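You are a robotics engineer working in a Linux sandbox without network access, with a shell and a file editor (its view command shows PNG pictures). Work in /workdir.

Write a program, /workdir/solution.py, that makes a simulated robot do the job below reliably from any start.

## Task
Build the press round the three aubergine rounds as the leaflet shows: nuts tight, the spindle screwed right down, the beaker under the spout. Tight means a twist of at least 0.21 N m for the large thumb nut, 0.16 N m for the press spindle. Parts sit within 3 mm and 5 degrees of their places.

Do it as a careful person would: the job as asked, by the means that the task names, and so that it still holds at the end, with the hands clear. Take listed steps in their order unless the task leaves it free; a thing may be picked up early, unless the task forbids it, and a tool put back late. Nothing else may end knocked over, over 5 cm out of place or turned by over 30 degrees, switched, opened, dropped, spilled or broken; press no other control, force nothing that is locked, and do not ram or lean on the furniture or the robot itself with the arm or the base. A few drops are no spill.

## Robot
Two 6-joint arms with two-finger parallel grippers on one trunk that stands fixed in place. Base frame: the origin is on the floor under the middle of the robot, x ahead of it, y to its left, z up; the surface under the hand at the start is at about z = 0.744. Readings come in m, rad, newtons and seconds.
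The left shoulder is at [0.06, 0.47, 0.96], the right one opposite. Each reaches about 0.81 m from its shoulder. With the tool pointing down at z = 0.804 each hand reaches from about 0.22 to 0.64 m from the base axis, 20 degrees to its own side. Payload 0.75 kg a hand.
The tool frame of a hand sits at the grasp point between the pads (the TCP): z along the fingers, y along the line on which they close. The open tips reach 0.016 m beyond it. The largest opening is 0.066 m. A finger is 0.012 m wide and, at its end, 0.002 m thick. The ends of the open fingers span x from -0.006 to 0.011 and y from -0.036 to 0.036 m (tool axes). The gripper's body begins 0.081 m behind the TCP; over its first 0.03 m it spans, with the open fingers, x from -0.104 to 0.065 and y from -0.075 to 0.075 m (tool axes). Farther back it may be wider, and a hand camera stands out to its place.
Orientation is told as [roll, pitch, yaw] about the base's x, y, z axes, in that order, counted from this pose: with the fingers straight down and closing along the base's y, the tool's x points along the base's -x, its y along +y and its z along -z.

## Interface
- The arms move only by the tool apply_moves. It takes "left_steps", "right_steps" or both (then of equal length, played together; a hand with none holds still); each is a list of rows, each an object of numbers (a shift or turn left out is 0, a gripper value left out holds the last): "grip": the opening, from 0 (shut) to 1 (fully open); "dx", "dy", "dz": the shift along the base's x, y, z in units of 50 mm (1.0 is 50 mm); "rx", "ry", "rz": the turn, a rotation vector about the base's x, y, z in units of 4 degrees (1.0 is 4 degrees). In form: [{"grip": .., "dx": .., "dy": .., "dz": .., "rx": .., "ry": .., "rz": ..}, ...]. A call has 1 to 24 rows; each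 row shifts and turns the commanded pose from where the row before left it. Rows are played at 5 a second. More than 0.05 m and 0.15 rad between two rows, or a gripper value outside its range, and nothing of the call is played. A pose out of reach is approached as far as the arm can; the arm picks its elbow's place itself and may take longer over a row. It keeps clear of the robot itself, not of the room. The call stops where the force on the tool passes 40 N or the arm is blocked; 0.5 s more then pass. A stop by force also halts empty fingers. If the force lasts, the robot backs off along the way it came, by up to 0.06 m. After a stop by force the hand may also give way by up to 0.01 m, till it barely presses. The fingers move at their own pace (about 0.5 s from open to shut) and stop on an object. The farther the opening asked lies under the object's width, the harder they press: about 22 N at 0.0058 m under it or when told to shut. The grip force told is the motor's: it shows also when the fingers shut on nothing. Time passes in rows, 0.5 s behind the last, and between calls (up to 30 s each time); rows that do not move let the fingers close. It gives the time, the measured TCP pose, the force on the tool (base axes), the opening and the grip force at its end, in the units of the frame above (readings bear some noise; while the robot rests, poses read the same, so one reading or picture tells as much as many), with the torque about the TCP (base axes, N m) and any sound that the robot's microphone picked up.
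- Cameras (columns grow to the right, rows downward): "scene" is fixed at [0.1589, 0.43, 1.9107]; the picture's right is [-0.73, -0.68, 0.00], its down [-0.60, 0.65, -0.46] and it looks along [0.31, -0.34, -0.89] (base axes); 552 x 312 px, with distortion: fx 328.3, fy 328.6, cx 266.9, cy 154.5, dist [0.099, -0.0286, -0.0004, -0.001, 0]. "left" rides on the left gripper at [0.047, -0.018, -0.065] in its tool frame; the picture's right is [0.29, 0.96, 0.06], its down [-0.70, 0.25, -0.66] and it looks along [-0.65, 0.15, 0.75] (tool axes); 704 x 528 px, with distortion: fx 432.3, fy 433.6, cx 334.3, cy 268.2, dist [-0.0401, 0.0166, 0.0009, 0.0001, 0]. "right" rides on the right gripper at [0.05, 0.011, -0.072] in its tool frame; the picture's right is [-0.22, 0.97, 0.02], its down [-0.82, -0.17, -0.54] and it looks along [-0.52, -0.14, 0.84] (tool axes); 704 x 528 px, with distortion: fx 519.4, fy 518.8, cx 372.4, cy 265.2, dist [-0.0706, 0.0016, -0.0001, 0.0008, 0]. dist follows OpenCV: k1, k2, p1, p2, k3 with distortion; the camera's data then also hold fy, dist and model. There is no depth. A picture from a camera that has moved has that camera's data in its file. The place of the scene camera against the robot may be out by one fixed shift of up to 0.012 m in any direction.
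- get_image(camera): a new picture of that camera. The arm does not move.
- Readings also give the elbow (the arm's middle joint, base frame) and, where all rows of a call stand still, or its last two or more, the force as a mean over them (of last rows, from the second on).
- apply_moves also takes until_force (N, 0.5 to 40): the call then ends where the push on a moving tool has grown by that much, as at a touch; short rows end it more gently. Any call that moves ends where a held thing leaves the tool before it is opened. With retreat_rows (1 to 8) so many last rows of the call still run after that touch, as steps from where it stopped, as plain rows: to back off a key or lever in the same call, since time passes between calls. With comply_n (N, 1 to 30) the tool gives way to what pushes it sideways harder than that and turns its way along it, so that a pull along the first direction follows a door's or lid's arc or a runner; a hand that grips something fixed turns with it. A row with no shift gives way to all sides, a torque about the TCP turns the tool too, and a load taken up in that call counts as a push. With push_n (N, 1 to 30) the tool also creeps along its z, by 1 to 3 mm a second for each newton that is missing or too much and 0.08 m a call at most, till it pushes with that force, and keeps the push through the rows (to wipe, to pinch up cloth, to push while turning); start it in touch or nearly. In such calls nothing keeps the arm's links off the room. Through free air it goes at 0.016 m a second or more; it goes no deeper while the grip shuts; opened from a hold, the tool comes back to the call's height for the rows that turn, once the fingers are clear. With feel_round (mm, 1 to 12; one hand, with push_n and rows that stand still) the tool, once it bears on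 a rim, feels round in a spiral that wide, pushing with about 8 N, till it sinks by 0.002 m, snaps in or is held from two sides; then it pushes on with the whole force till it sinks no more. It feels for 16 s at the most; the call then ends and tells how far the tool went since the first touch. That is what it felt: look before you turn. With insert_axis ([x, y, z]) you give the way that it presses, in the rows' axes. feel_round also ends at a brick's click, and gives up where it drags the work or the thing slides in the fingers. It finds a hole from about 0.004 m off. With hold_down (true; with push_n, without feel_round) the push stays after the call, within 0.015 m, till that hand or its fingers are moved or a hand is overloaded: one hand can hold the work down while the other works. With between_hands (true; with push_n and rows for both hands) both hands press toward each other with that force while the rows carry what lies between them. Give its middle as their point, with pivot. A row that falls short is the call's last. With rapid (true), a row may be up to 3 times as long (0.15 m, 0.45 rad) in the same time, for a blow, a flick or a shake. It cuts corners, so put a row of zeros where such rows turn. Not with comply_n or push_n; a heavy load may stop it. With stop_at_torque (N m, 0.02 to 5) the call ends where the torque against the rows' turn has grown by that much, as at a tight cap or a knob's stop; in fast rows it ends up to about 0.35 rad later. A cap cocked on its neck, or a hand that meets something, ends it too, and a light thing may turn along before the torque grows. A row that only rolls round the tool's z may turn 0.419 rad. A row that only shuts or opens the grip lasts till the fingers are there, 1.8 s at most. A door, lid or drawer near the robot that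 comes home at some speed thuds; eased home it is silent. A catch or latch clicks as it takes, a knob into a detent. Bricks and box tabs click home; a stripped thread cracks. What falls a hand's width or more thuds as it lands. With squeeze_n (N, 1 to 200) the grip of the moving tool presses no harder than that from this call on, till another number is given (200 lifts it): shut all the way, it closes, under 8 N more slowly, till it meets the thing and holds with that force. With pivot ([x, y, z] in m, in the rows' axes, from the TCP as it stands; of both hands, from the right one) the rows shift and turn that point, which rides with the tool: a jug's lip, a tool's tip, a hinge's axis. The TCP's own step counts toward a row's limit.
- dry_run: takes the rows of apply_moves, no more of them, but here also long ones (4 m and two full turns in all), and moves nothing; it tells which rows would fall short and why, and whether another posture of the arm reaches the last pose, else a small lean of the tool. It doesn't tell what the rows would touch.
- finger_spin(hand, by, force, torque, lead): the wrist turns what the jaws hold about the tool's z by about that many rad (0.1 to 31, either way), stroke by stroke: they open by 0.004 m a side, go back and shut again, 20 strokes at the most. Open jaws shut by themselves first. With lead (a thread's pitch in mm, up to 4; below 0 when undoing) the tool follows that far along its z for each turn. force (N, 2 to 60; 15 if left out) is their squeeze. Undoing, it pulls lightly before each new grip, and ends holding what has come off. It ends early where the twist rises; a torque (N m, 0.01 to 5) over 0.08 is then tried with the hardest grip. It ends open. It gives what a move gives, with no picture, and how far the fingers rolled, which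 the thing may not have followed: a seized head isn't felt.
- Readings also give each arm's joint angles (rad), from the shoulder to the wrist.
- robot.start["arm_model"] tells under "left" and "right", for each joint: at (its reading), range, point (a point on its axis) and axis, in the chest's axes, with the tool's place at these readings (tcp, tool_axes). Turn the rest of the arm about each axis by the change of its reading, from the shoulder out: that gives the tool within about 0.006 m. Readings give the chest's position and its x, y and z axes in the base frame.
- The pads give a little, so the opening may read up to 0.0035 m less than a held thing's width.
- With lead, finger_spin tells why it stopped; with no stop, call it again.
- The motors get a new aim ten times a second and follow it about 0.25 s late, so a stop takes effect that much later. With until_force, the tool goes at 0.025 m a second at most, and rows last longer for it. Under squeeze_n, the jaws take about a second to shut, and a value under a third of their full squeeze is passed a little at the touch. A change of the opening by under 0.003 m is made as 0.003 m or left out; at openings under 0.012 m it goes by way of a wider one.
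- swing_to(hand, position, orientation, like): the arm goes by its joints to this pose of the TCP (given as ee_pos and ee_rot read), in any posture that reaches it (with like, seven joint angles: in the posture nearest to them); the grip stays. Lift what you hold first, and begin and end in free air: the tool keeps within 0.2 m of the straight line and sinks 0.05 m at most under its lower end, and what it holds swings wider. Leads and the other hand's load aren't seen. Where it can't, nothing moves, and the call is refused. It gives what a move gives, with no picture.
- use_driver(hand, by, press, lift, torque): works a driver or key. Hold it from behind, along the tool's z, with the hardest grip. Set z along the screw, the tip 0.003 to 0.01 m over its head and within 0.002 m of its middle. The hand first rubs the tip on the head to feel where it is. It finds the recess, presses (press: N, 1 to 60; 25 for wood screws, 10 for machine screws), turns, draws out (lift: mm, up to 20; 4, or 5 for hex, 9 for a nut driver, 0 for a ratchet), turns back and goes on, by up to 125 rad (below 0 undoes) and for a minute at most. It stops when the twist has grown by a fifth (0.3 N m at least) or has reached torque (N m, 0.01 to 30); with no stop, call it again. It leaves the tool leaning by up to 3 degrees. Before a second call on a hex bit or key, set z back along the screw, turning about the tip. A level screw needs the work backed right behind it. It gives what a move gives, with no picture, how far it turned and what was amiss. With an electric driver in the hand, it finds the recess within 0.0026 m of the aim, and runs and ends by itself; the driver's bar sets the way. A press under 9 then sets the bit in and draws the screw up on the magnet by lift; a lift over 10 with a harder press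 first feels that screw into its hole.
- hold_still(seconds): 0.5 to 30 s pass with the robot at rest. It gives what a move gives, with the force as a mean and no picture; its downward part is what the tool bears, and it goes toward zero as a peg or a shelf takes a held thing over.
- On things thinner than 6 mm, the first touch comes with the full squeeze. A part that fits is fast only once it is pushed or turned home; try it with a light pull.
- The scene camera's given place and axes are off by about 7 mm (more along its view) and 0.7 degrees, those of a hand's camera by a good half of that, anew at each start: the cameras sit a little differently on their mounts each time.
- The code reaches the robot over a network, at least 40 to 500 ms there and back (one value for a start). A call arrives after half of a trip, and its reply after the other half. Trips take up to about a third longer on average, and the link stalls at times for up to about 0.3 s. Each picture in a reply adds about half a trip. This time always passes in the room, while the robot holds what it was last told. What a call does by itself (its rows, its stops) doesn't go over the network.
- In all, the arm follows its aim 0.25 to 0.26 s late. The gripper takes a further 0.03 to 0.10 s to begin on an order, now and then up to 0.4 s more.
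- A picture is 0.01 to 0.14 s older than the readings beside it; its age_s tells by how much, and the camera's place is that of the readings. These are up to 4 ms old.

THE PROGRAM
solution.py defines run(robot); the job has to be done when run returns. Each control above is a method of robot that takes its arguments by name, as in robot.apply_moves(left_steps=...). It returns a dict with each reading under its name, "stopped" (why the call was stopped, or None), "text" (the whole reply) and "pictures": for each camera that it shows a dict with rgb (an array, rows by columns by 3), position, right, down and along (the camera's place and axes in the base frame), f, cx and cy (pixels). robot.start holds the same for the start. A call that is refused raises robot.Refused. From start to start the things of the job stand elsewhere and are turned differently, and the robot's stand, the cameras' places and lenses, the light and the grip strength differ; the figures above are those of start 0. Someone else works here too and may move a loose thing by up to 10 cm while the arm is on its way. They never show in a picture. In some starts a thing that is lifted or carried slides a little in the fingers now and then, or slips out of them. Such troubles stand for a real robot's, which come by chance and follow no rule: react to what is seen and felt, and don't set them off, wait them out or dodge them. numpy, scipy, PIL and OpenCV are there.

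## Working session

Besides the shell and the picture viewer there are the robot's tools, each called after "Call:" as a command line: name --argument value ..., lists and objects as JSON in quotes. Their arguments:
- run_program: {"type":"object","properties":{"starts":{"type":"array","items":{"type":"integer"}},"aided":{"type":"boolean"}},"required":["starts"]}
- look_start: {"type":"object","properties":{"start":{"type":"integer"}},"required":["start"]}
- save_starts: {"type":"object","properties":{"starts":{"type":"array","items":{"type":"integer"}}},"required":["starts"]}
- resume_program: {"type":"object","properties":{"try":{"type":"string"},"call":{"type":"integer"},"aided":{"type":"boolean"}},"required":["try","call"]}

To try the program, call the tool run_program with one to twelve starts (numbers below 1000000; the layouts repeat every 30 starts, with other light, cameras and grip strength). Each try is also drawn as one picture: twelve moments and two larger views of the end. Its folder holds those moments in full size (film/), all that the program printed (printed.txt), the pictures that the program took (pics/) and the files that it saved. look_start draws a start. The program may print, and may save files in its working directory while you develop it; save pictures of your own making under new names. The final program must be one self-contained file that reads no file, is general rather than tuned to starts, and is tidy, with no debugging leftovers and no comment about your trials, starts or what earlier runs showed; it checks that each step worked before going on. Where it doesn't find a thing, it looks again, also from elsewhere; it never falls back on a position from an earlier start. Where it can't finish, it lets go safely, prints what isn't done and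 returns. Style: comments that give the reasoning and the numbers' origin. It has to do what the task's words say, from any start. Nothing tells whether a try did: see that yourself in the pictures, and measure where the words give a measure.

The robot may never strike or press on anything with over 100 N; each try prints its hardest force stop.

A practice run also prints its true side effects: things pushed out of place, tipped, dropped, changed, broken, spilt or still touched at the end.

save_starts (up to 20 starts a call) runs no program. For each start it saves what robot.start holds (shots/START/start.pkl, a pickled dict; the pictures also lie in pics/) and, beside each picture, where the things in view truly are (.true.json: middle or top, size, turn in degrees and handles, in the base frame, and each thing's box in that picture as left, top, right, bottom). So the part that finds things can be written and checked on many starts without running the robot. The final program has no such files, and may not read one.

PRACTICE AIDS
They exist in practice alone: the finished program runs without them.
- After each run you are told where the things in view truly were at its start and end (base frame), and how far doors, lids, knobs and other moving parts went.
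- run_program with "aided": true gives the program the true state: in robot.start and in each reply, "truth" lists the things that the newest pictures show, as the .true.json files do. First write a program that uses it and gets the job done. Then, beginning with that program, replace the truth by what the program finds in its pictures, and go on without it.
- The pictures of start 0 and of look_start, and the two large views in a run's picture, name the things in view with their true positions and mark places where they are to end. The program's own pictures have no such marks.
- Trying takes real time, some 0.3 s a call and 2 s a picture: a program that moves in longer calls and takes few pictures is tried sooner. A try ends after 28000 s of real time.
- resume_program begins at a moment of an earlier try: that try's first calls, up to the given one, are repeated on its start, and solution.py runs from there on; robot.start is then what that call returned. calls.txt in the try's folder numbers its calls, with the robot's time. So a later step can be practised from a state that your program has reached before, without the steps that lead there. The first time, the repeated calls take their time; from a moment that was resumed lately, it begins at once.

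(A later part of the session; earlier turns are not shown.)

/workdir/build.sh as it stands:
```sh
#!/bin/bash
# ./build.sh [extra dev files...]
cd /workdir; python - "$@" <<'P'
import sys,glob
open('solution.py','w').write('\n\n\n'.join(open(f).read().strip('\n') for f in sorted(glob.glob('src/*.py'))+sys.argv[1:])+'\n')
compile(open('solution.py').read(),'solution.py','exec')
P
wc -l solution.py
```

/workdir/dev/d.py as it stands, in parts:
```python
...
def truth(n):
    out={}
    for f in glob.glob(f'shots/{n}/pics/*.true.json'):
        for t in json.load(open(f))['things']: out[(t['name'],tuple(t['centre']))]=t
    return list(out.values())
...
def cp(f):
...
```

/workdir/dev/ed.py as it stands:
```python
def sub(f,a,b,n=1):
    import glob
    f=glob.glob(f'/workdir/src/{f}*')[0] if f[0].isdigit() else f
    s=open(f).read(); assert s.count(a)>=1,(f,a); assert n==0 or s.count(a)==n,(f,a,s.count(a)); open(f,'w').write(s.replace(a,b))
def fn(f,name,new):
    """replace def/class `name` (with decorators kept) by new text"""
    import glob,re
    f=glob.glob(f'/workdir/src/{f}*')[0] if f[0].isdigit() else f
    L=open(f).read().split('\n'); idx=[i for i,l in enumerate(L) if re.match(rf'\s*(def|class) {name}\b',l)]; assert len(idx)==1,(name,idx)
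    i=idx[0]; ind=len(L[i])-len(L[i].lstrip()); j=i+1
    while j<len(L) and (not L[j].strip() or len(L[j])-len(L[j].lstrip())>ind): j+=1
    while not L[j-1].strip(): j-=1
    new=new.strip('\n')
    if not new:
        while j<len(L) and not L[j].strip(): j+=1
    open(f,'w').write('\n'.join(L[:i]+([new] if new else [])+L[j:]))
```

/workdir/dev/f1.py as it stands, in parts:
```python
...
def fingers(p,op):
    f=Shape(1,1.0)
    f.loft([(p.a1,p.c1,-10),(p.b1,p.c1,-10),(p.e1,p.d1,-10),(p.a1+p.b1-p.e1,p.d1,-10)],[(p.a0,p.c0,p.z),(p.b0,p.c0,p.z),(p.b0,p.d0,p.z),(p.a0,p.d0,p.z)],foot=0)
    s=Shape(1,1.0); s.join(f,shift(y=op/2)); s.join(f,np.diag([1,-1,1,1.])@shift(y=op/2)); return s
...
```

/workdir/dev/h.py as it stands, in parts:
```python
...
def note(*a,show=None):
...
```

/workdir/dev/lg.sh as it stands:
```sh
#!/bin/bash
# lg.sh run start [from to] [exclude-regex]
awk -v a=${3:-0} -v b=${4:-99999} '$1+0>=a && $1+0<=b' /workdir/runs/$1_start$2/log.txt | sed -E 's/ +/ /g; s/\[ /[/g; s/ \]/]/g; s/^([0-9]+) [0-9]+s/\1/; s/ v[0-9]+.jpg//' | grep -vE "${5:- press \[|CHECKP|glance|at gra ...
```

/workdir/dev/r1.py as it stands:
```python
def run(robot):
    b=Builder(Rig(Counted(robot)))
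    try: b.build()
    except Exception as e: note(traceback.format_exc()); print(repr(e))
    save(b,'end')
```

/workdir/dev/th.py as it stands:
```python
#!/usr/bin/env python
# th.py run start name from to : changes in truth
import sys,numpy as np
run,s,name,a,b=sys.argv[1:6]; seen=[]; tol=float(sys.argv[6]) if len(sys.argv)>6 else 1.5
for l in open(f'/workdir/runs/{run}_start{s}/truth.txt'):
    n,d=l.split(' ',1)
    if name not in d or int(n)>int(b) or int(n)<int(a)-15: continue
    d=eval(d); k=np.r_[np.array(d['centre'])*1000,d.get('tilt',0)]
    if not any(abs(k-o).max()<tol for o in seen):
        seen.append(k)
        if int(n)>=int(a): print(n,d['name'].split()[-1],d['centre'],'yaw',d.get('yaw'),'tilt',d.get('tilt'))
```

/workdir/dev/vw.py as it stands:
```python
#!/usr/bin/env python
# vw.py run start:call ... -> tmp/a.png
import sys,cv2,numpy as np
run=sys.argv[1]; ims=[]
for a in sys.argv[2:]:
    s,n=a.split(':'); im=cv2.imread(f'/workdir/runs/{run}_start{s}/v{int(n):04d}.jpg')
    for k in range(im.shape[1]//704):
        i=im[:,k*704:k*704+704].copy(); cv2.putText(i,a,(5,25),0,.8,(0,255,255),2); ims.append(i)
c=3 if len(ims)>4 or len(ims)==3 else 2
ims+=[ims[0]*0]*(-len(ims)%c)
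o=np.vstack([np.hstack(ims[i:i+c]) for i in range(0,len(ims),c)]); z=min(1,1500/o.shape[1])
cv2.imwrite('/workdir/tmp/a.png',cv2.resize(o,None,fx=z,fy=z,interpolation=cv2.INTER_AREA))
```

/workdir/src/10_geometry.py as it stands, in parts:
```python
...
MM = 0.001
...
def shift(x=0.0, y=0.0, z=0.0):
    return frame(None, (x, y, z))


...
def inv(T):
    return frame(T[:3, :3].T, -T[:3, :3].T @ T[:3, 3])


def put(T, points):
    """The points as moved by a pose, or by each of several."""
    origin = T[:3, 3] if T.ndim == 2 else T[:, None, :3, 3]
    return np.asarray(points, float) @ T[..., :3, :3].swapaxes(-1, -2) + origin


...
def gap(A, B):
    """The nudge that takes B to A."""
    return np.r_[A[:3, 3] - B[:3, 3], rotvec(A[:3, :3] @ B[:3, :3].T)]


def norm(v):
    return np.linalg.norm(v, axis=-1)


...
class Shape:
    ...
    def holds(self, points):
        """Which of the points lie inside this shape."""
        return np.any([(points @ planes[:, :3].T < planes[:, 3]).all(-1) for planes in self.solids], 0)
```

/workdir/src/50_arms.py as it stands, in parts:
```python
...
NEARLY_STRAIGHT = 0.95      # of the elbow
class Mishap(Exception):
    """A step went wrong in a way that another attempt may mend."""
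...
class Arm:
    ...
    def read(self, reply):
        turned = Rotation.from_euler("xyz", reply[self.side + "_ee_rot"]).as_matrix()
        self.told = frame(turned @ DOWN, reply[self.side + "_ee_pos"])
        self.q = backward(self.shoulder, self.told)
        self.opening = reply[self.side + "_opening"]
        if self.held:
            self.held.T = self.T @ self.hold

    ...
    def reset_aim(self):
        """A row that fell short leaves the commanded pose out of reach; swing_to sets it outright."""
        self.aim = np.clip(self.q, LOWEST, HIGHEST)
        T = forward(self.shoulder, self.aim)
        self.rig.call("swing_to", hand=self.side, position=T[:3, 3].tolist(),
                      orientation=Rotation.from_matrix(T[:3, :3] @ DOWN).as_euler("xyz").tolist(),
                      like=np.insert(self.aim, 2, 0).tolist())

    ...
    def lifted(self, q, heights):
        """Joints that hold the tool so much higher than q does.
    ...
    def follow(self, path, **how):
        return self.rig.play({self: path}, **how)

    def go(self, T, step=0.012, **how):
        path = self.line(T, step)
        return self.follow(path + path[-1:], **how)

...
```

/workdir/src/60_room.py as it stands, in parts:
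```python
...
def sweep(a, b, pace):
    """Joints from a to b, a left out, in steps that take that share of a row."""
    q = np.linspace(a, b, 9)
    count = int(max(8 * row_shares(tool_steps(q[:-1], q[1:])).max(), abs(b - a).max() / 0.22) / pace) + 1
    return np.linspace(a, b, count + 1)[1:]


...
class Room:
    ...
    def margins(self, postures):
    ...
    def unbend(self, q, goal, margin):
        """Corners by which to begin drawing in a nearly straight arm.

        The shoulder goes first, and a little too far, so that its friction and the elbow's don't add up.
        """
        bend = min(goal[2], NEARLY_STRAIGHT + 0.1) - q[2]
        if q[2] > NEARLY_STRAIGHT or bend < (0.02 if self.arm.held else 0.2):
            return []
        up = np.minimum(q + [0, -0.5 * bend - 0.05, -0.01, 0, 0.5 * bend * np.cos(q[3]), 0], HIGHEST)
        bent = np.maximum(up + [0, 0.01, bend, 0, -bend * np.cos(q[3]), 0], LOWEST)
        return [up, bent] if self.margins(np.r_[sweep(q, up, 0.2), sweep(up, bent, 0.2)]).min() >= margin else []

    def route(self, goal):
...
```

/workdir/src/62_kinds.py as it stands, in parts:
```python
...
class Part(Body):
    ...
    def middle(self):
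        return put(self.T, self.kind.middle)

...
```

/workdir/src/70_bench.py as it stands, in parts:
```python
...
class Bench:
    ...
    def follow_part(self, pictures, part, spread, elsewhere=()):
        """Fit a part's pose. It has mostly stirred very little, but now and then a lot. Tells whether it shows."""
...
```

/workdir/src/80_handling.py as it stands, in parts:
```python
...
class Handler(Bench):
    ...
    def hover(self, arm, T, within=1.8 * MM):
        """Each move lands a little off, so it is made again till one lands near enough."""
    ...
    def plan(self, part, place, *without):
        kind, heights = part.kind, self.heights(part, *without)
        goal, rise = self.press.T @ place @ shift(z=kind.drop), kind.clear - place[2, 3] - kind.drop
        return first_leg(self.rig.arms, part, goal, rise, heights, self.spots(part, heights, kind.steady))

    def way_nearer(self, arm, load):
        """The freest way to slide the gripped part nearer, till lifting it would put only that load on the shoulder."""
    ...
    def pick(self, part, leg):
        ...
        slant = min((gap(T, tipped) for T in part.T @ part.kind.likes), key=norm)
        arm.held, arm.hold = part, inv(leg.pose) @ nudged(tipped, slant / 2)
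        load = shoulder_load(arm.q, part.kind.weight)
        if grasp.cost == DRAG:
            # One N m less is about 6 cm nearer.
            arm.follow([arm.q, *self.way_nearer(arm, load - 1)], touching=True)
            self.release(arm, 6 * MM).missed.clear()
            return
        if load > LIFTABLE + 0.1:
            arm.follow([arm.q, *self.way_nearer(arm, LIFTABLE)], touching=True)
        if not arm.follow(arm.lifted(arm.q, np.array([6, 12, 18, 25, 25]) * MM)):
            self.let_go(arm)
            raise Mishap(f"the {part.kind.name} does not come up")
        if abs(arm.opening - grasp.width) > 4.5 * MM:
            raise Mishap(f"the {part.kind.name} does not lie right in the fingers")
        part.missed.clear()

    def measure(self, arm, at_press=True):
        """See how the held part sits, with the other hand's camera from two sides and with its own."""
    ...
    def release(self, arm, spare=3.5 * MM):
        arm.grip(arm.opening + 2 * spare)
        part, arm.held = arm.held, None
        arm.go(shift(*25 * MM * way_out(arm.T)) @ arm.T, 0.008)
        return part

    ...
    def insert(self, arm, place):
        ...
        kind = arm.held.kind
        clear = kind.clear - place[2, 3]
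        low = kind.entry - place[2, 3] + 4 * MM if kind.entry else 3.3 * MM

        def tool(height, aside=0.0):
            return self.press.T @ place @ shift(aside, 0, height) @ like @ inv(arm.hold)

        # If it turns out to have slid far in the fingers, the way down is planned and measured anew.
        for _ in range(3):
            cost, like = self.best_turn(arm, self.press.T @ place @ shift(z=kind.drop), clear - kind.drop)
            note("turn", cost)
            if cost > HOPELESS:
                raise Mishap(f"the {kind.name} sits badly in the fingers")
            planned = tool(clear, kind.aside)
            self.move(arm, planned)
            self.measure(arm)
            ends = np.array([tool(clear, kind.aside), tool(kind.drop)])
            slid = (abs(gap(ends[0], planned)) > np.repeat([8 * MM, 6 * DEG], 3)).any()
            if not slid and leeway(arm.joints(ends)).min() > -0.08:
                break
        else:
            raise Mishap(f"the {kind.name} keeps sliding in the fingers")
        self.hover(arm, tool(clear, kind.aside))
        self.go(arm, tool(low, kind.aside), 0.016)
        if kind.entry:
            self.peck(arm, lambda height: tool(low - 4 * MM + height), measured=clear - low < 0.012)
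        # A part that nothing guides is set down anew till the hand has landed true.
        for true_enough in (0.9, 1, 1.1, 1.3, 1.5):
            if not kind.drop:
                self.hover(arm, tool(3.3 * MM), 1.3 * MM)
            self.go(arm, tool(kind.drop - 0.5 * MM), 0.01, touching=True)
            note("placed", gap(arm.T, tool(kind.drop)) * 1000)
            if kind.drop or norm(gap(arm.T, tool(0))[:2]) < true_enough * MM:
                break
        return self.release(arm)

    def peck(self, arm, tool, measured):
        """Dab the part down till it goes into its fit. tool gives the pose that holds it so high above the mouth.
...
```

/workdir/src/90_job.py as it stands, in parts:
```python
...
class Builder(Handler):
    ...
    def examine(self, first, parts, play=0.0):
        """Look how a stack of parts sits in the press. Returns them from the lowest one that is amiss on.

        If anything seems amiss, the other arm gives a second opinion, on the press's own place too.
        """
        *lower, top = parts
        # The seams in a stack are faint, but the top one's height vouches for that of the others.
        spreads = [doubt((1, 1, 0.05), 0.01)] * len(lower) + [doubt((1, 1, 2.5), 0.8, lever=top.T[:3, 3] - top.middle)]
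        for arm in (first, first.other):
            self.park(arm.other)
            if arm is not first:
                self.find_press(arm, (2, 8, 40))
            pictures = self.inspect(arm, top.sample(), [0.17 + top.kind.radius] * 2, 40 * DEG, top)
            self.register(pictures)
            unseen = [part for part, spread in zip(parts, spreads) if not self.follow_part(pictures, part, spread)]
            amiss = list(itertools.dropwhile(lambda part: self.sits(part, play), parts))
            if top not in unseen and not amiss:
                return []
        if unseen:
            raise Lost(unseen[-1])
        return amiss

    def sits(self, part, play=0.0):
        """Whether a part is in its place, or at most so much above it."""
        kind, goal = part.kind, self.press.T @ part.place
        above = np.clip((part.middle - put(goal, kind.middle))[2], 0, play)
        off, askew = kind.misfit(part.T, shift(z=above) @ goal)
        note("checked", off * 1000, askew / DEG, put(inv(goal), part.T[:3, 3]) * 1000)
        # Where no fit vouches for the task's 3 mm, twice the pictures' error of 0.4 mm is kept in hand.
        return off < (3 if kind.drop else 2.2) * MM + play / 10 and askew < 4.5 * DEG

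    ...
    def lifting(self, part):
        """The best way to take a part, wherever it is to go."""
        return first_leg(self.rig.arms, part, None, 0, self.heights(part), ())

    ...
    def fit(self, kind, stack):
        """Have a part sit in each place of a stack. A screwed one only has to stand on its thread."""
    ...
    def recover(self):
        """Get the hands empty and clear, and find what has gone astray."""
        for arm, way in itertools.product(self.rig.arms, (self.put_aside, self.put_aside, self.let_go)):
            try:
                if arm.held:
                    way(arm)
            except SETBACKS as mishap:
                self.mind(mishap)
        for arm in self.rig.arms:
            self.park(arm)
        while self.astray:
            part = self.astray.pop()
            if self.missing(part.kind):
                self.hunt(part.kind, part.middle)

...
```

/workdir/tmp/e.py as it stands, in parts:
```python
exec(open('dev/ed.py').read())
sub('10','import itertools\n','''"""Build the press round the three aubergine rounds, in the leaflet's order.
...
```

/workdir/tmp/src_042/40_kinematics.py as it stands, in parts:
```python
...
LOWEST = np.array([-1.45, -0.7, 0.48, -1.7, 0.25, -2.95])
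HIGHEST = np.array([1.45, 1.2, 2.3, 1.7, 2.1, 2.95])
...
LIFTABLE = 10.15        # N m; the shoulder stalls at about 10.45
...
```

```bash
cd /workdir; cat > dev/pk.py <<'E'
import glob,re,sys
for name,key in (('hoop','hoop'),('crossbar','bar')):
  print('==',name)
  for d in sorted(glob.glob('runs/04[0-6]_start*')):
    try: L=open(d+'/log.txt').read().split('\n')
    except: continue
    on=False; ev=[]
    for l in L:
        if 'NEXT' in l: on=('fit '+name) in l
        if on and (' peck ' in l or ' placed ' in l or ' plan ' in l): ev.append(l)
    if not ev: continue
    T={}
    for l in open(d+'/truth.txt'):
        if key in l:
            n,x=l.split(' ',1); x=eval(x)
            if key in x['name']: T[int(n)]=x
    out=[]
    for l in ev:
        n=int(l.split()[0]); v=[[float(u) for u in g.split()] for g in re.findall(r'\[([-0-9. e]+)\]',l)]
        t=T.get(n,{}).get('tilt')
        if ' plan ' in l: out.append('|g%+.1f,%+.1f'%(v[0][0],v[0][1]))
        elif ' peck ' in l: out.append('%.0f/%s'%(v[1][2],t))
        else: out.append('P%.0f/%s'%(v[0][2],t))
    print(d[5:8]+d[14:],*out,end=';  ')
  print()
E
python dev/pk.py
```

```text
== hoop
04064 |g-0.1,-0.1 -4/0 P1/0;  04069 |g-0.3,-0.3 -5/0 P-2/0;  04070 |g-0.6,+0.3 -5/0 P0/0;  04071 |g-0.5,-0.5 -5/0 P-0/0;  04074 |g-0.4,+0.4 |g+0.0,+0.0 -6/0 P-1/0;  04076 |g-0.3,-0.6 -0/1 -9/1 P-1/1;  04083 |g-0.2,-0.4 -4/0 P2/0;  04086 |g-0.6,+0.3;  041105 |g-0.5,-0.3 -9/1 P2/3;  041116 |g+0.0,+0.4 |g+0.0,+0.3 -4/6 P4/3;  04191 |g+0.0,-0.6;  04192 |g-0.4,-0.4 -7/0 P1/1;  04193 |g-0.4,-0.4 -2/1 -3/0 P2/0;  04195 |g-0.3,-0.6 -1/0 -4/0 P1/0;  04197 |g-0.1,+0.1 |g-0.1,-0.2 -5/0 P1/0;  04198 |g-0.4,+0.2 -8/0 P-1/0;  042107 |g-0.3,-0.3 -7/0 P0/1;  042109 |g+0.0,+0.5 |g-0.1,-0.1 -6/7 P2/5;  042110 |g+0.3,-0.5 |g+0.0,-0.3 -6/0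 P-1/0;  042111 |g-0.3,-0.3 -9/0 P0/0;  042112 |g-0.2,-0.6 |g+0.0,-0.1 -4/0 P-1/0;  042114 |g-0.4,-0.4 -6/0 P0/0;  042115 |g-0.6,+0.3 -2/0 -1/0 -2/0 -4/0 P3/0;  042121 |g+0.0,-0.4 |g-0.4,+0.4 -5/0 P-0/0;  043125 |g-0.3,-0.6 -2/2 -7/0 P-1/1;  043126 |g-0.3,-0.3 -4/0 P2/0;  043129 |g-0.3,-0.3 -4/0 P3/0;  043144 |g-0.4,-0.4 -11/0 P2/1;  043145 |g-0.5,+0.3 -3/0 P0/0;  043147 |g-0.6,-0.3 -5/0 P0/0;  043148 |g-0.2,-0.4 -7/1 P-2/2;  043149 |g-0.3,-0.6 -6/0 P0/0;  046163 |g-0.3,-0.3 -3/0 -4/0 P-1/0;  046164 |g-0.4,+0.4 |g+0.0,+0.0 -4/0 P1/0;  046165 |g-0.5,-0.3 -6/0 P-1/4;  046166 |g-0.3,-0.6 |g-0.2,+0.2 -2/2 -2/3 -5/3 P-2/3;  046167 |g-0.3,-0.3 -10/5 P36/7;  046168 |g-0.1,-0.4 |g+0.0,-0.3 -3/3 P2/3;  046169 |g+0.4,-0.2 |g+0.4,-0.2 |g-0.1,-0.1 -6/1 P0/0;  046206 |g-0.6,+0.3 |g-0.4,-0.4 -4/0 P1/1;  
== crossbar
04064 |g+0.0,-0.7 -4/0 P2/0;  04070 |g+0.0,-0.4 -5/0 P-2/0;  04071 |g+0.0,-0.4 -4/0 P-1/0;  04074 |g+0.0,-0.4 -2/0 -3/0 -3/0 P3/0;  04076 |g+0.0,-0.1 -4/0 P0/0;  04083 |g+0.0,-0.3 -6/1 P-1/1;  041105 |g+0.0,-0.1 -6/0 P-0/0;  041116 |g+0.0,-0.3 -3/1 -3/1 P-0/1;  04192 |g+0.0,+0.1 -5/1 P1/1;  04193 |g+0.0,+0.0 |g+0.0,+0.0 -0/0 -2/0 -2/0 -4/0 P1/0;  04195 |g+0.0,-0.1 0/0 -1/0 -0/0 -2/0 -1/0 1/0 -2/0 -1/0 -2/0 -0/0 -1/0 -2/0 -5/0 P-1/0;  04197 |g+0.0,-0.4 |g+0.0,-0.4 -6/1 P-2/1;  04198 |g+0.0,-0.5 -6/0 P0/0;  042107 |g+0.0,-0.3 -2/0 -5/0 P-1/0;  042109 |g+0.0,-0.3 -4/0 P-1/0;  042110 |g+0.0,+0.0 -1/1 0/1 1/1 -1/1 -1/0 -2/0 -1/0 -3/0 -3/0 P-2/0;  042111 |g+0.0,-0.4 -0/0 -0/0 -3/0 -4/0 P2/0;  042112 |g+0.0,+0.0 -5/1 P-0/1;  042115 |g+0.0,-0.4 -0/1 -2/1 -5/1 P2/1;  042121 |g+0.0,-0.4 -1/0 1/0 -3/0 P1/0;  043125 |g+0.0,-0.1 -7/0 P-2/0;  043126 |g+0.0,-0.3 -3/0 P0/0;  043129 |g+0.0,-0.3 |g+0.0,-0.3 |g+0.0,-0.3 3/0 -5/1 P5/3;  043144 |g+0.0,-0.4 |g+0.0,-0.3 -11/1 P-2/1;  043145 |g+0.0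,-0.4 -3/0 -5/0 P-3/0;  043147 |g+0.0,-0.4 -0/1 -7/1 P1/1;  043148 |g+0.0,-0.3 -5/0 P1/0;  043149 |g+0.0,+0.0 -5/1 P-0/1;  046163 |g+0.0,-0.5 -4/1 P-1/1;  046164 |g+0.0,-0.4 -8/0 P-2/0;  046165 |g+0.0,-0.1 -6/0 P-2/0;  046166 |g+0.0,+0.1 -2/1 -3/1 -4/1 P0/1;  046168 |g+0.0,+0.0 -4/0 P-2/0;  046169 |g+0.0,-0.3 -3/0 -0/1 -4/0 P1/1;  046206 |g+0.0,-0.4 -13/1 P-2/0;  
```

```bash
cd /workdir; python dev/vw.py 046 167:356 167:368; grep hoop runs/046_start167/truth.txt | awk '$1>=346 && $1<=353' | cut -c1-330 | uniq | head -8
```

```text
346 {'name': 'press hoop', 'centre': [0.453, 0.058, 0.943], 'size': [0.187, 0.11, 0.013], 'yaw': 108.0, 'tilt': 0, 'foot_top_z': [0.936, 0.95]}
347 {'name': 'press hoop', 'centre': [0.455, 0.058, 0.931], 'size': [0.187, 0.11, 0.013], 'yaw': 109.0, 'tilt': 5, 'foot_top_z': [0.916, 0.946]}
348 {'name': 'press hoop', 'centre': [0.455, 0.059, 0.93], 'size': [0.187, 0.11, 0.013], 'yaw': 109.0, 'tilt': 7, 'foot_top_z': [0.91, 0.95]}
349 {'name': 'press hoop', 'centre': [0.455, 0.059, 0.93], 'size': [0.187, 0.11, 0.013], 'yaw': 109.0, 'tilt': 8, 'foot_top_z': [0.909, 0.952]}
350 {'name': 'press hoop', 'centre': [0.455, 0.059, 0.93], 'size': [0.187, 0.11, 0.013], 'yaw': 109.0, 'tilt': 8, 'foot_top_z': [0.91, 0.951]}
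351 {'name': 'press hoop', 'centre': [0.455, 0.059, 0.93], 'size': [0.187, 0.11, 0.013], 'yaw': 109.0, 'tilt': 7, 'foot_top_z': [0.91, 0.95]}
352 {'name': 'press hoop', 'centre': [0.455, 0.059, 0.93], 'size': [0.187, 0.11, 0.013], 'yaw': 109.0, 'tilt': 7, 'foot_top_z': [0.91, 0.95]}
353 {'name': 'press hoop', 'centre': [0.455, 0.059, 0.93], 'size': [0.187, 0.11, 0.013], 'yaw': 109.0, 'tilt': 7, 'foot_top_z': [0.91, 0.95]}
```

View /workdir/tmp/a.png

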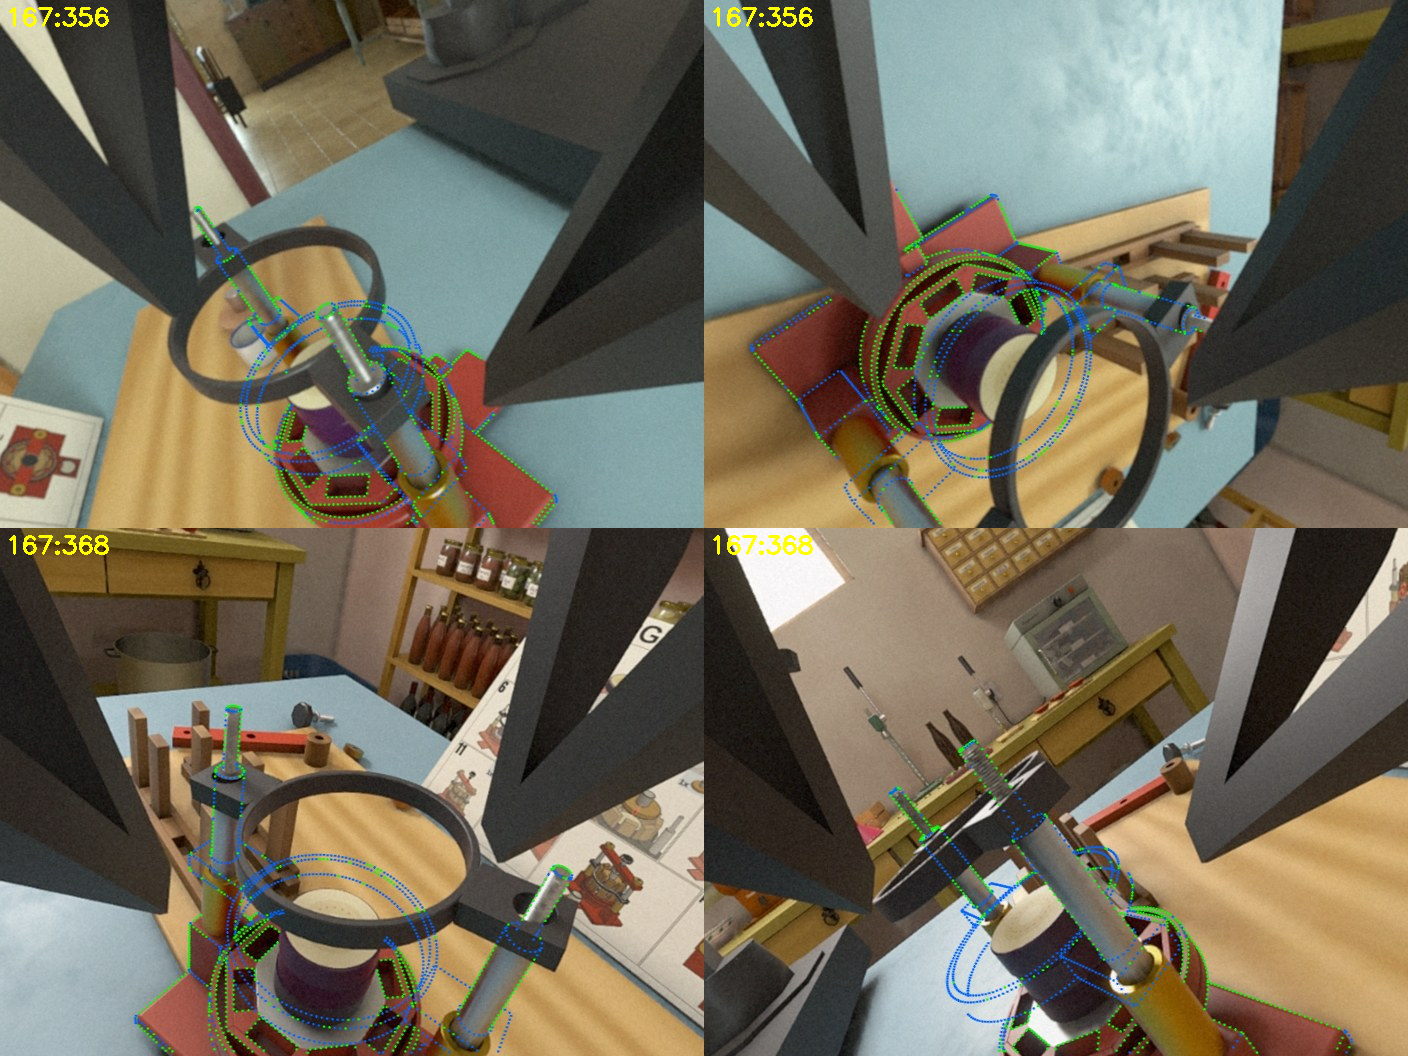

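```bash
cd /workdir; n=$(grep "NEXT fit beaker" runs/046_start168/log.txt | cut -d' ' -f1); W=150 ./dev/lg.sh 046 168 $n 9999;  python dev/th.py 046 168 beaker $n 9999 3 | cut -c1-60 | paste - - ; python - <<'E'
import glob,re,collections,numpy as np
S=collections.defaultdict(list)
for d in sorted(glob.glob('/workdir/runs/04[0-6]_start*')):
    try: L=open(d+'/log.txt').read().split('\n')
    except: continue
    for l in L:
        if 'NEXT' in l: k=l.split('NEXT')[1].strip()
        if ' placed ' in l: S[k].append(float(re.findall(r'\[([-0-9. e]+)\]',l)[0].split()[2]))
for k,v in S.items(): print(k,len(v),np.sort(v)[-6:])
E
```

```text
1399 NEXT fit beaker 
1405 followed beaker 0.604 [0.04 -0.64 -1.7 -0.13 -0.36 0.72]
1409 plan beaker right 3.894 41.333 [0.79 0. -0.61] [0.21 0.76 -0.61] False 
1413 gripped 39.700 41.333 [-0.96 -0.14 -1.38 -4.34 3.24 1.32] 
1414 turn 2.770 
1421 followed beaker 0.466 [-0.01 0.25 0.86 4.51 -0.58 0.01]
1426 placed [0.59 -0.57 0.02 -3.25 1.49 -2.57] 
1434 followed beaker 0.516 [0.99 -2.13 -0.51 -5.18 -1.07 -0.01]
1434 checked 2.315 0.303 [1.06 -2.09 -0.51] 
1446 followed beaker 0.557 [-0.03 -0.44 0.49 -10.04 20.72 -0.16]
1446 checked 2.646 1.424 [1.05 -2.53 -0.03] 
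1446 MISHAP the beaker does not sit in its place ['persist', 'fit'] 
1452 followed beaker 0.502 [-0.59 -0.41 -0.71 1.06 -0.58 -3.79]
1455 plan beaker left 0.641 41.333 [0.5 0. -0.87] [0.43 0.22 -0.88] False 
1458 gripped 40.700 41.333 [0.4 -0.8 -0.49 -2.38 -0.98 0.42] 
1459 turn 0.324 
1465 followed beaker 0.270 [0. 0. 0. 0. 0. 0.]
1465 MISHAP the beaker is not seen in the fingers ['persist', 'fit', 'insert', 'measure'] 
1473 followed beaker 0.270 [0. 0. 0. 0. 0. 0.]
1482 followed beaker 0.270 [0. 0. 0. 0. 0. 0.]
1493 followed beaker 0.270 [0. 0. 0. 0. 0. 0.]
1493 MISHAP the beaker is not where it was ['persist', 'fit', 'fetch', 'locate'] 
1505 beaker [0.54 0.19 0.18 0.16 0.16 0.16] 
1505 beaker [1.27 1.25 0.59 0.29 0.28 0.28 0.27 0.26 0.21] 
1505 confirming beaker 1.270 [0.31 0.27 0.77] 
1509 followed beaker 0.533 [-0.18 -0.59 -0.35 -1.43 -1.47 5.32]
1509 hunted 0.300 0.272 0
1514 followed beaker 0.563 [0.99 0.71 -0.33 -0.05 -0.06 15.43]
1517 plan beaker left 17.340 41.333 [0.97 0. -0.26] [-0.22 -0.5 -0.84] False 
1520 gripped 39.700 41.333 [-0.48 0.46 -1.17 1.27 -2.54 4.14] 
1521 turn 101.239 
1521 MISHAP the beaker sits badly in the fingers ['persist', 'fit', 'insert'] 
1528 followed beaker 0.469 [-0.67 0.82 0.28 10.05 12.82 8.02]
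1541 followed beaker 0.312 [10.9 -10.16 -1.41 10.72 13.02 28.64]
1546 plan beaker left 1.147 41.333 [0.71 0. -0.71] [-0.43 0.34 -0.84] False 
1549 gripped 39.500 41.333 [-0.95 1.09 -0.84 5.84 -1.16 -4.11] 
1550 turn 0.738 
1557 followed beaker 0.344 [1.07 -2.34 1.44 -39.13 128.11 -6.76]
1557 turn 1.084 
1561 followed beaker 0.523 [-0.53 3.14 -1.65 -3.72 23.55 3.29]
1568 placed [0.66 -1.86 0.72 -2.6 -5.73 -0.09] 
1571 placed [0.17 0.02 0.74 -3.61 -6.58 0.19] 
1579 followed beaker 0.523 [0.29 -1.15 -0.39 -25.82 6.72 -0.05]
1579 checked 0.898 1.529 [0.33 -1.13 -0.39] 
1579 NEXT [] 
fit aubergine round 160 [2.95 2.96 3.3  3.37 4.93 6.96]
fit sleeve 80 [3.04 3.05 3.74 4.1  4.13 4.24]
fit hoop 38 [ 2.33  2.36  2.55  3.12  4.18 36.31]
fit stave 290 [2.68 2.74 3.65 3.75 5.18 6.39]
fit pressing plate 45 [3.   3.01 3.65 4.03 4.36 4.6 ]
fit crossbar 35 [1.34 1.87 2.16 2.41 2.62 4.84]
fit thumb nut 69 [2.2  2.21 2.49 3.14 3.29 6.51]
fit spindle 33 [0.37 0.53 0.54 1.19 1.2  1.71]
fit beaker 60 [2.02 2.1  2.13 2.19 2.21 2.27]
[] 1 [-1.36]
```

```bash
cd /workdir; python dev/vw.py 046 168:1465 168:1473 168:1541; grep -o "'name': '[a-z ]*'" runs/046_start168/truth.txt | sort | uniq -c;  python dev/th.py 046 168 cup 1399 9999 3 | cut -c1-60 | paste - - 
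```

```text
   4743 'name': 'aubergine round'
   3162 'name': 'post sleeve'
   1581 'name': 'press crossbar'
   1581 'name': 'press hoop'
  12648 'name': 'press stave'
   1581 'name': 'pressing plate'
```

View /workdir/tmp/a.png

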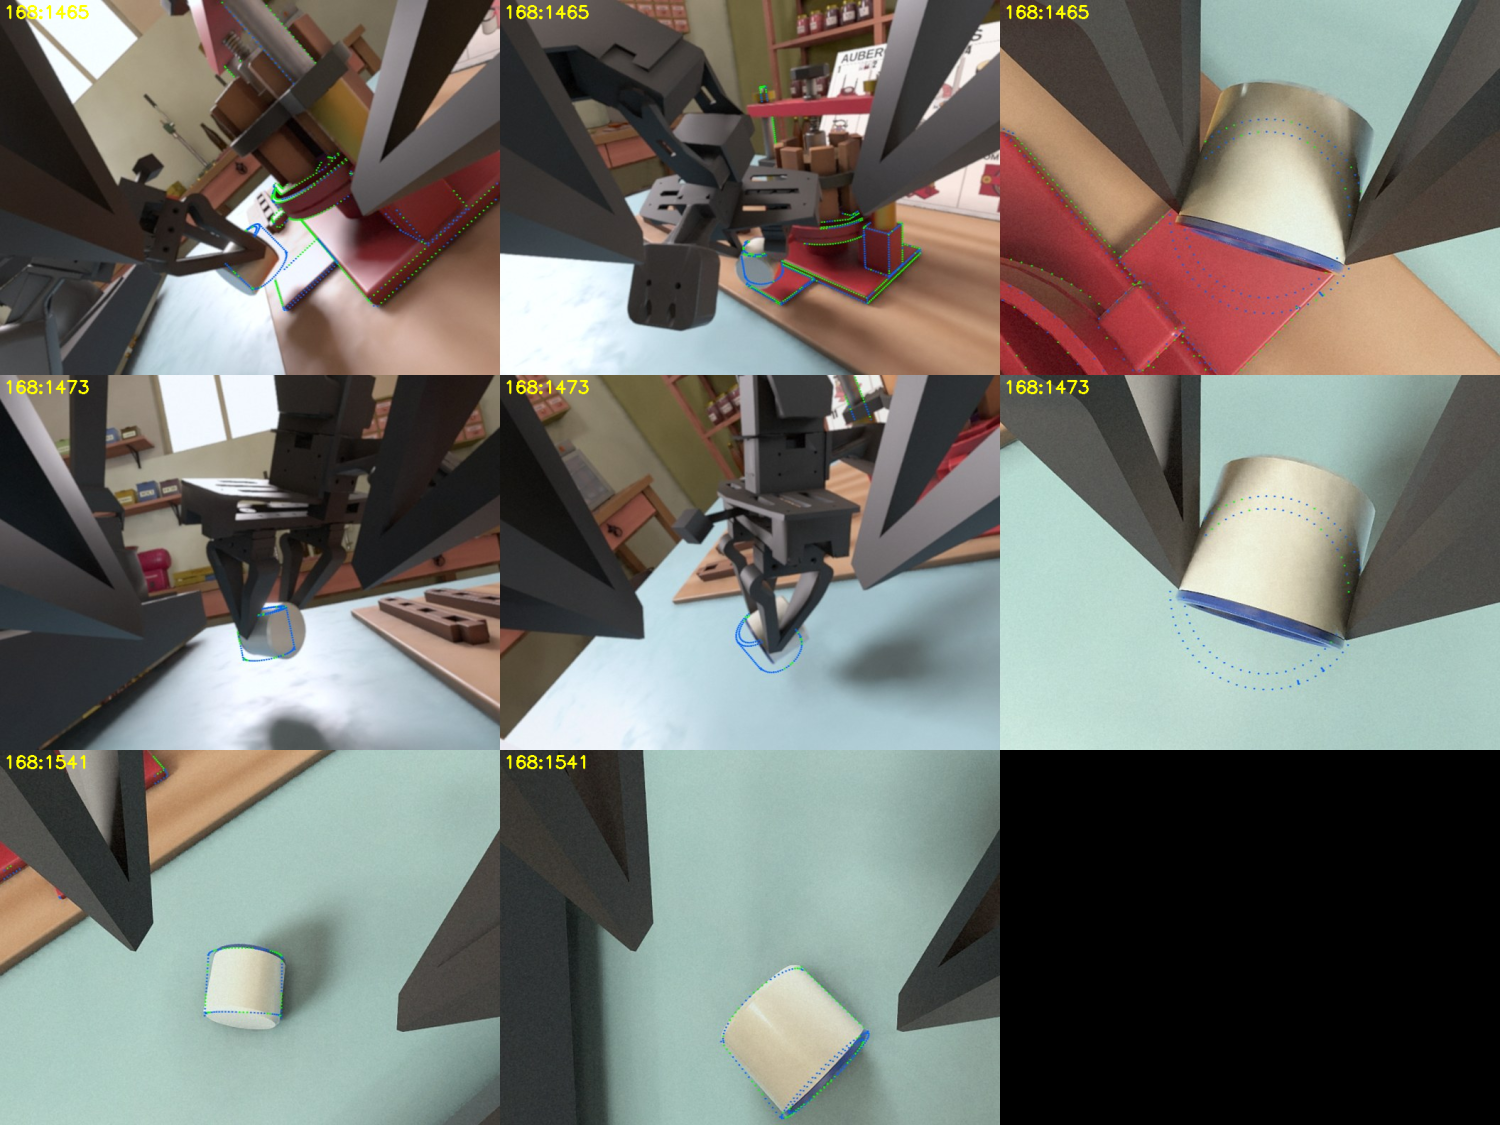

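```bash
cd /workdir; cp -r src tmp/src_046; cat > /tmp/e1.py <<'E'
exec(open('dev/ed.py').read())
sub('50','''        self.aim = np.clip(self.q, LOWEST, HIGHEST)
        T = forward''','''        # The shoulder and the wrist make up for the elbow's bending, so that the hand stays nearly where it is.
        bend = max(LOWEST[2] + 0.1 - self.q[2], 0)
        self.aim = np.clip(self.q + np.multiply(bend, (0, -0.5, 1, 0, -0.5 * np.cos(self.q[3]), 0)), LOWEST, HIGHEST)
        T = forward''')
sub('60','''        The shoulder goes first, and a little too far, so that its friction and the elbow's don't add up.
        """
        bend = min(goal[2], NEARLY_STRAIGHT + 0.1) - q[2]
        if q[2] > NEARLY_STRAIGHT or bend < (0.02 if self.arm.held else 0.2):
            return []
''','''        The shoulder goes first, and a little too far, so that its friction and the elbow's don't add up.
        """
        bend = min(goal[2], NEARLY_STRAIGHT + 0.1) - q[2]
        if q[2] > NEARLY_STRAIGHT or bend < (0.02 if self.arm.held else 0.2):
            return []
        # At full stretch a millimetre astray turns the elbow by 0.02 rad, so there the first swing is kept short.
        if self.arm.held and q[2] < LOWEST[2] + 0.1:
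            bend = min(bend, 0.13)
''')
sub('60','''        return [up, bent] if self.margins(np.r_[sweep(q, up, 0.2), sweep(up, bent, 0.2)]).min() >= margin else []
''','''        if self.margins(np.r_[sweep(q, up, 0.2), sweep(up, bent, 0.2)]).min() < margin:
            return []
        return [up, bent, *self.unbend(bent, goal, margin)]
''')
sub('80','''        if load > LIFTABLE + 0.1:
            arm.follow([arm.q, *self.way_nearer(arm, LIFTABLE)], touching=True)
''','''        if load > LIFTABLE + 0.1:
            arm.follow([arm.q, *self.way_nearer(arm, LIFTABLE)], touching=True)
        # What stands under the spout has to be drawn out first.
        higher = put(inv(self.press.T) @ shift(z=12 * MM) @ part.T, part.kind.points)
        if not part.kind.entry and self.press.shape.holds(higher).any():
            self.go(arm, shift(*self.press.T[:3, :3] @ [part.kind.aside, 0, 2 * MM]) @ arm.T, 0.006, touching=True)
''')
sub('80','''        if kind.entry:
            self.peck(arm, lambda height: tool(low - 4 * MM + height), measured=clear - low < 0.012)
        # A part that nothing guides is set down anew till the hand has landed true.
        for true_enough in (0.9, 1, 1.1, 1.3, 1.5):
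            if not kind.drop:
                self.hover(arm, tool(3.3 * MM), 1.3 * MM)
            self.go(arm, tool(kind.drop - 0.5 * MM), 0.01, touching=True)
            note("placed", gap(arm.T, tool(kind.drop)) * 1000)
            if kind.drop or norm(gap(arm.T, tool(0))[:2]) < true_enough * MM:
                break
        return self.release(arm)
''','''        for _ in range(3):
            if kind.entry:
                self.peck(arm, lambda height: tool(low - 4 * MM + height), measured=clear - low < 0.012)
            if self.lower(arm, tool):
                return self.release(arm)
            # One of two holes may have caught, so that the part has tipped in the fingers. It jams unless it is
            # levelled as it is lifted.
            self.go(arm, arm.T, touching=True)
            self.measure(arm)
        raise Mishap(f"the {kind.name} does not go down")

    def lower(self, arm, tool):
        """Lower the held part to where it may be let go. Tells whether it got there: the hand lands within 7 mm."""
        drop = arm.held.kind.drop
        # A part that nothing guides is set down anew till the hand has landed true.
        for true_enough in (0.9, 1, 1.1, 1.3, 1.5):
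            if not drop:
                self.hover(arm, tool(3.3 * MM), 1.3 * MM)
            self.go(arm, tool(drop - 0.5 * MM), 0.01, touching=True)
            note("placed", gap(arm.T, tool(drop)) * 1000)
            if drop or norm(gap(arm.T, tool(0))[:2]) < true_enough * MM:
                break
        return gap(arm.T, tool(drop))[2] < 12 * MM
''')
sub('90','''            unseen = [part for part, spread in zip(parts, spreads) if not self.follow_part(pictures, part, spread)]
''','''            unseen = [part for part, spread in zip(parts, spreads)
                      if not self.follow_part(pictures, part, spread, self.hung_up(part))]
''')
sub('90','''    def sits(self, part, play=0.0):''','''    def hung_up(self, part):
        """Poses in which a part may have stuck on its way down from the mouth of its fit."""
        heights = np.arange((part.kind.entry or 0) - part.place[2, 3], 0.03, -0.03)
        return [self.press.T @ part.place @ shift(z=height) for height in heights]

    def sits(self, part, play=0.0):''')
sub('90','''(self.put_aside, self.put_aside, self.let_go)):''','''[self.put_aside] * 4 + [self.let_go]):''')
E
python /tmp/e1.py; ./build.sh dev/h.py dev/r1.py; cat dev/r4.py; cat dev/d.py | head -40; ls runs/046_start166/*.pkl | tr '\n' ' '; grep -E "CHECKP|NEXT" runs/046_start166/log.txt | sed -n 14,26p;  grep -E "CHECKP|NEXT" runs/046_start167/log.txt | tail -3
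```

```text
2627 solution.py
def run(robot):
    for f,count in eval(open('/workdir/dev/resume.txt').read()):
        b=load(robot,'/workdir/runs/%s/cp_%s.pkl'%tuple(f.split('/')))
        if all(norm(a.told[:3,3]-robot.start[a.side+'_ee_pos'])<.004 for a in b.rig.arms): break
    else: print('no checkpoint fits'); return
    b.steps=[(s[0],getattr(b,s[1].__name__),*s[2:]) for s in b.steps[:count]]
    try: b.build()
    except Exception as e: note(traceback.format_exc()); print(repr(e))
    save(b,'end')
# dev: load all of src into this namespace, plus drawing and shape fitting helpers
import glob,pickle,json,sys,time,os
for _f in sorted(glob.glob('/workdir/src/*.py')): exec(compile(open(_f).read(),_f,'exec'))
np.set_printoptions(precision=4,suppress=True,linewidth=200)
os.system('rm -f tmp/a.png')
def toolpose(r,h): return frame(Rotation.from_euler('xyz',r[h+'_ee_rot']).as_matrix()@np.diag([-1.,1,-1]),r[h+'_ee_pos'])
def draw(pic,bodies,z=2,pad=30,others=(),flip=True,text=None):
    im=cv2.resize(pic.rgb[...,::-1],None,fx=z,fy=z,interpolation=cv2.INTER_CUBIC); us=[np.zeros((0,2))]
    im=(255*(im/255.)**.75).astype(np.uint8)
    for b in bodies:
        o=Outline(pic,b,[*bodies,*others]); us.append(o.pixels)
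        if not len(o.pixels): continue
        off,w=pic.nearest_edges(o.pixels,o.normals,3)
        for p,of,ww in zip(o.pixels,off,w): cv2.circle(im,tuple(np.round(((p+.5)*z-.5)*8).astype(int)),6,(0,255,0) if ww>0 and abs(of)<1 else (255,100,0),-1,cv2.LINE_AA,3)
    u=np.vstack(us)
    if pad and len(u):
        a=np.maximum(u.min(0)-pad,0).astype(int)*z; b=(u.max(0)+pad).astype(int)*z; im=im[a[1]:b[1],a[0]:b[0]]
    im=im[::-1,::-1].copy() if flip else im
    return im
def mosaic(ims,cols,w,h,name='tmp/a.png',texts=None):
    o=np.zeros(((len(ims)+cols-1)//cols*h,cols*w,3),np.uint8)
    for k,i in enumerate(ims):
        z=min(w/i.shape[1],h/i.shape[0]); i=cv2.resize(i,(int(i.shape[1]*z),int(i.shape[0]*z)),interpolation=cv2.INTER_AREA if z<1 else cv2.INTER_CUBIC)
        if texts: cv2.putText(i,str(texts[k]),(3,13),0,.45,(0,255,255),1,cv2.LINE_AA)
        o[k//cols*h:k//cols*h+i.shape[0],k%cols*w:k%cols*w+i.shape[1]]=i
    cv2.imwrite(name,o)
_count=Shape.count
def shapefit(build,par,views,reaches,fixed=(),sig=3.,quiet=False):
    """views: (picture, body, prior T, doubt, build args, others); shape parameters (mm) are shared"""
    from types import SimpleNamespace as NS
    names=[k for k in par if k not in fixed]; p0=dict(par); m=len(names)
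    for K in reaches:
        cache={}
        def shapes(args):
            if args not in cache:
                rec=[]; Shape.count=lambda s,l:(rec.append(_count(s,l)),rec[-1])[1]
                out=[build(NS(**par),*args)]
                for k in names:
                    it=iter(rec); Shape.count=lambda s,l:next(it)
                    out.append(build(NS(**{**par,k:par[k]+.01}),*args))
runs/046_start166/cp_00.pkl runs/046_start166/cp_01.pkl runs/046_start166/cp_02.pkl runs/046_start166/cp_03.pkl runs/046_start166/cp_04.pkl runs/046_start166/cp_05.pkl runs/046_start166/cp_06.pkl runs/046_start166/cp_07.pkl runs/046_start166/cp_08.pkl runs/046_start166/cp_09.pkl runs/046_start166/cp_10.pkl runs/046_start166/cp_11.pkl runs/046_start166/cp_12.pkl runs/046_start166/cp_13.pkl runs/046_start166/cp_14.pkl runs/046_start166/cp_15.pkl runs/046_start166/cp_16.pkl runs/046_start166/cp_17.pkl runs/046_start166/cp_18.pkl runs/046_start166/cp_19.pkl runs/046_start166/cp_20.pkl runs/046_start166/cp_21.pkl runs/046_start166/cp_22.pkl runs/046_start166/cp_23.pkl runs/046_start166/cp_24.pkl runs/046_start166/cp_25.pkl runs/046_start166/cp_26.pkl runs/046_start166/cp_end.pkl runs/046_start166/cp_survey.pkl 248 773s NEXT fit aubergine round 
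287 863s CHECKPOINT 21 
287 863s NEXT fit sleeve 
354 1026s CHECKPOINT 20 
354 1026s NEXT fit sleeve 
395 1123s CHECKPOINT 19 
395 1123s NEXT fit hoop 
489 1383s CHECKPOINT 18 
489 1383s NEXT fit stave 
532 1505s CHECKPOINT 17 
532 1505s NEXT fit stave 
572 1603s CHECKPOINT 16 
572 1603s NEXT fit stave 
318 937s CHECKPOINT 19 
318 937s NEXT fit hoop 
1493 4918s CHECKPOINT end 
```

```bash
cd /workdir; grep -n -A12 "^def cp" dev/d.py; cat > /tmp/t1.py <<'E'
exec(open('dev/d.py').read())
for s in (163,164,165,166,168,169,206):
    b=cp(f'046_start{s}','18')
    k=b.kinds[0]; rs=sorted([p for p in b.parts if p.kind is k],key=lambda p:-p.middle[2]); out=[]
    for p in rs:
        pl=p.place; p.place=None
        leg=b.plan(p,pl); out.append((round(float(leg.cost),1),leg.arm.side[0],leg.spot is not None, round(float(b.lifting(p).cost),1))); b.parts.remove(p)
    print(s,out)
E
python /tmp/t1.py
```

```text
100:def cp(f):
101-    n,b=_U(open(f if f.endswith('pkl') else 'runs/%s/cp_%s.pkl'%tuple(f.split('/')),'rb')).load(); s=b.board.shape.mm/MM
102-    new={k.name:k for k in leaflet(s)}; b.kinds=list(new.values()); b.press.shape=base_shape(s); b.board.shape=board_shape(s)
103-    if any(k in f for k in ('019_','020_')):
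104-        for o in (b.press,b.board): o.T=shift(z=-1.9*s*MM)@o.T
105-        for p in b.parts:
106-            if p.place is not None: p.place=shift(z=1.9*s*MM)@p.place
107-            elif p not in (b.rig.left.held,b.rig.right.held): p.T=shift(z=-1.2*MM)@p.T
108-        if hasattr(b,'pl'): b.pl=shift(z=1.9*s*MM)@b.pl
109-    for p in b.parts: p.kind=new[p.kind.name]; p.shape=p.kind.shape; p.missed=[]
110-    return b
111-def took(run):
112-    calls=[int(l.split()[0]) for l in open(f'runs/{run}/calls.txt') if 'get_image' in l]Traceback (most recent call last):
  File "/tmp/t1.py", line 3, in <module>
    b=cp(f'046_start{s}','18')
TypeError: cp() takes 1 positional argument but 2 were given
```

```bash
cd /workdir; sed -i "s#cp(f'046_start{s}','18')#cp(f'046_start{s}/18')#" /tmp/t1.py; python /tmp/t1.py
```

```text
163 [(0.5, 'r', False, 0.3), (5.6, 'r', False, 2.9), (99.1, 'r', False, 81.0)]
164 [(0.0, 'l', False, 0.0), (5.3, 'l', False, 2.8), (99.0, 'l', False, 81.0)]
165 [(0.0, 'l', False, 0.0), (5.3, 'l', False, 2.8), (99.0, 'l', False, 81.3)]
166 [(0.0, 'l', False, 0.0), (5.0, 'l', False, 2.5), (99.0, 'l', False, 81.0)]
168 [(0.0, 'l', False, 0.0), (5.3, 'l', False, 2.8), (99.0, 'l', False, 81.0)]
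169 [(0.0, 'l', False, 0.0), (5.3, 'l', False, 2.8), (99.0, 'l', False, 81.0)]
206 [(1.6, 'l', False, 0.8), (5.6, 'l', False, 2.8), (99.0, 'l', False, 81.0)]
```

```bash
cd /workdir; python - <<'E'
import glob,re,collections,numpy as np
A=[]
for d in sorted(glob.glob('/workdir/runs/04[1-6]_start*')):
    try: L=open(d+'/log.txt').read().split('\n')
    except: continue
    k='';last=collections.defaultdict(list)
    for l in L:
        if 'NEXT' in l: k=l.split('NEXT')[1].strip()
        if ' checked ' in l and 'round' in k: last[int(l.split()[0])].append(float(l.split()[3]))
    if last and len(last[max(last)])==3: A.append(last[max(last)])
A=np.array(A); print(len(A)); print(np.sort(A,0)[-10:].T); print(np.median(A,0))
E
for r in 040 041 042 043 046; do grep -h MISHAP runs/${r}_start*/log.txt; done | sed -E 's/^[0-9]+ [0-9]+s MISHAP //; s/\[.*//' | sort | uniq -c | sort -rn
```

```text
31
[[0.952 0.97  0.985 1.101 1.237 1.338 1.376 1.382 1.51  1.599]
 [1.196 1.234 1.236 1.257 1.334 1.376 1.423 1.449 1.751 1.884]
 [0.781 0.821 0.829 0.873 0.876 0.917 0.98  1.162 1.17  1.412]]
[0.7   0.911 0.636]
     10 the left arm has no way to get there 
      7 the spindle is not where it was 
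      7 the hoop is not where it was 
      6 the stave is not where it was 
      5 the thumb nut is not where it was 
      5 the crossbar is not where it was 
      5 no hand can take the spindle to its place 
      5 a hoop is not to be found 
      4 the sleeve is not where it was 
      4 the aubergine round is not where it was 
      3 the thumb nut is not seen in the fingers 
      3 the pressing plate is not where it was 
      3 the beaker is not where it was 
      2 the thumb nut does not go in 
      2 the stave sits badly in the fingers 
      2 the stave keeps sliding in the fingers 
      2 the left arm was stopped 
      2 the hoop sits badly in the fingers 
      2 the aubergine round does not lie right in the fingers 
      2 something holds the right arm up 
      1 the thumb nut does not turn in the fingers 
      1 the thumb nut does not sit in its place 
      1 the stave does not sit in its place 
      1 the left arm was stopped on its way 
      1 the hoop is not seen in the fingers 
      1 the hoop has slipped out of the fingers 
      1 the beaker sits badly in the fingers 
      1 the beaker is not seen in the fingers 
      1 the beaker does not sit in its place 
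      1 the aubergine round does not sit in its place 
```

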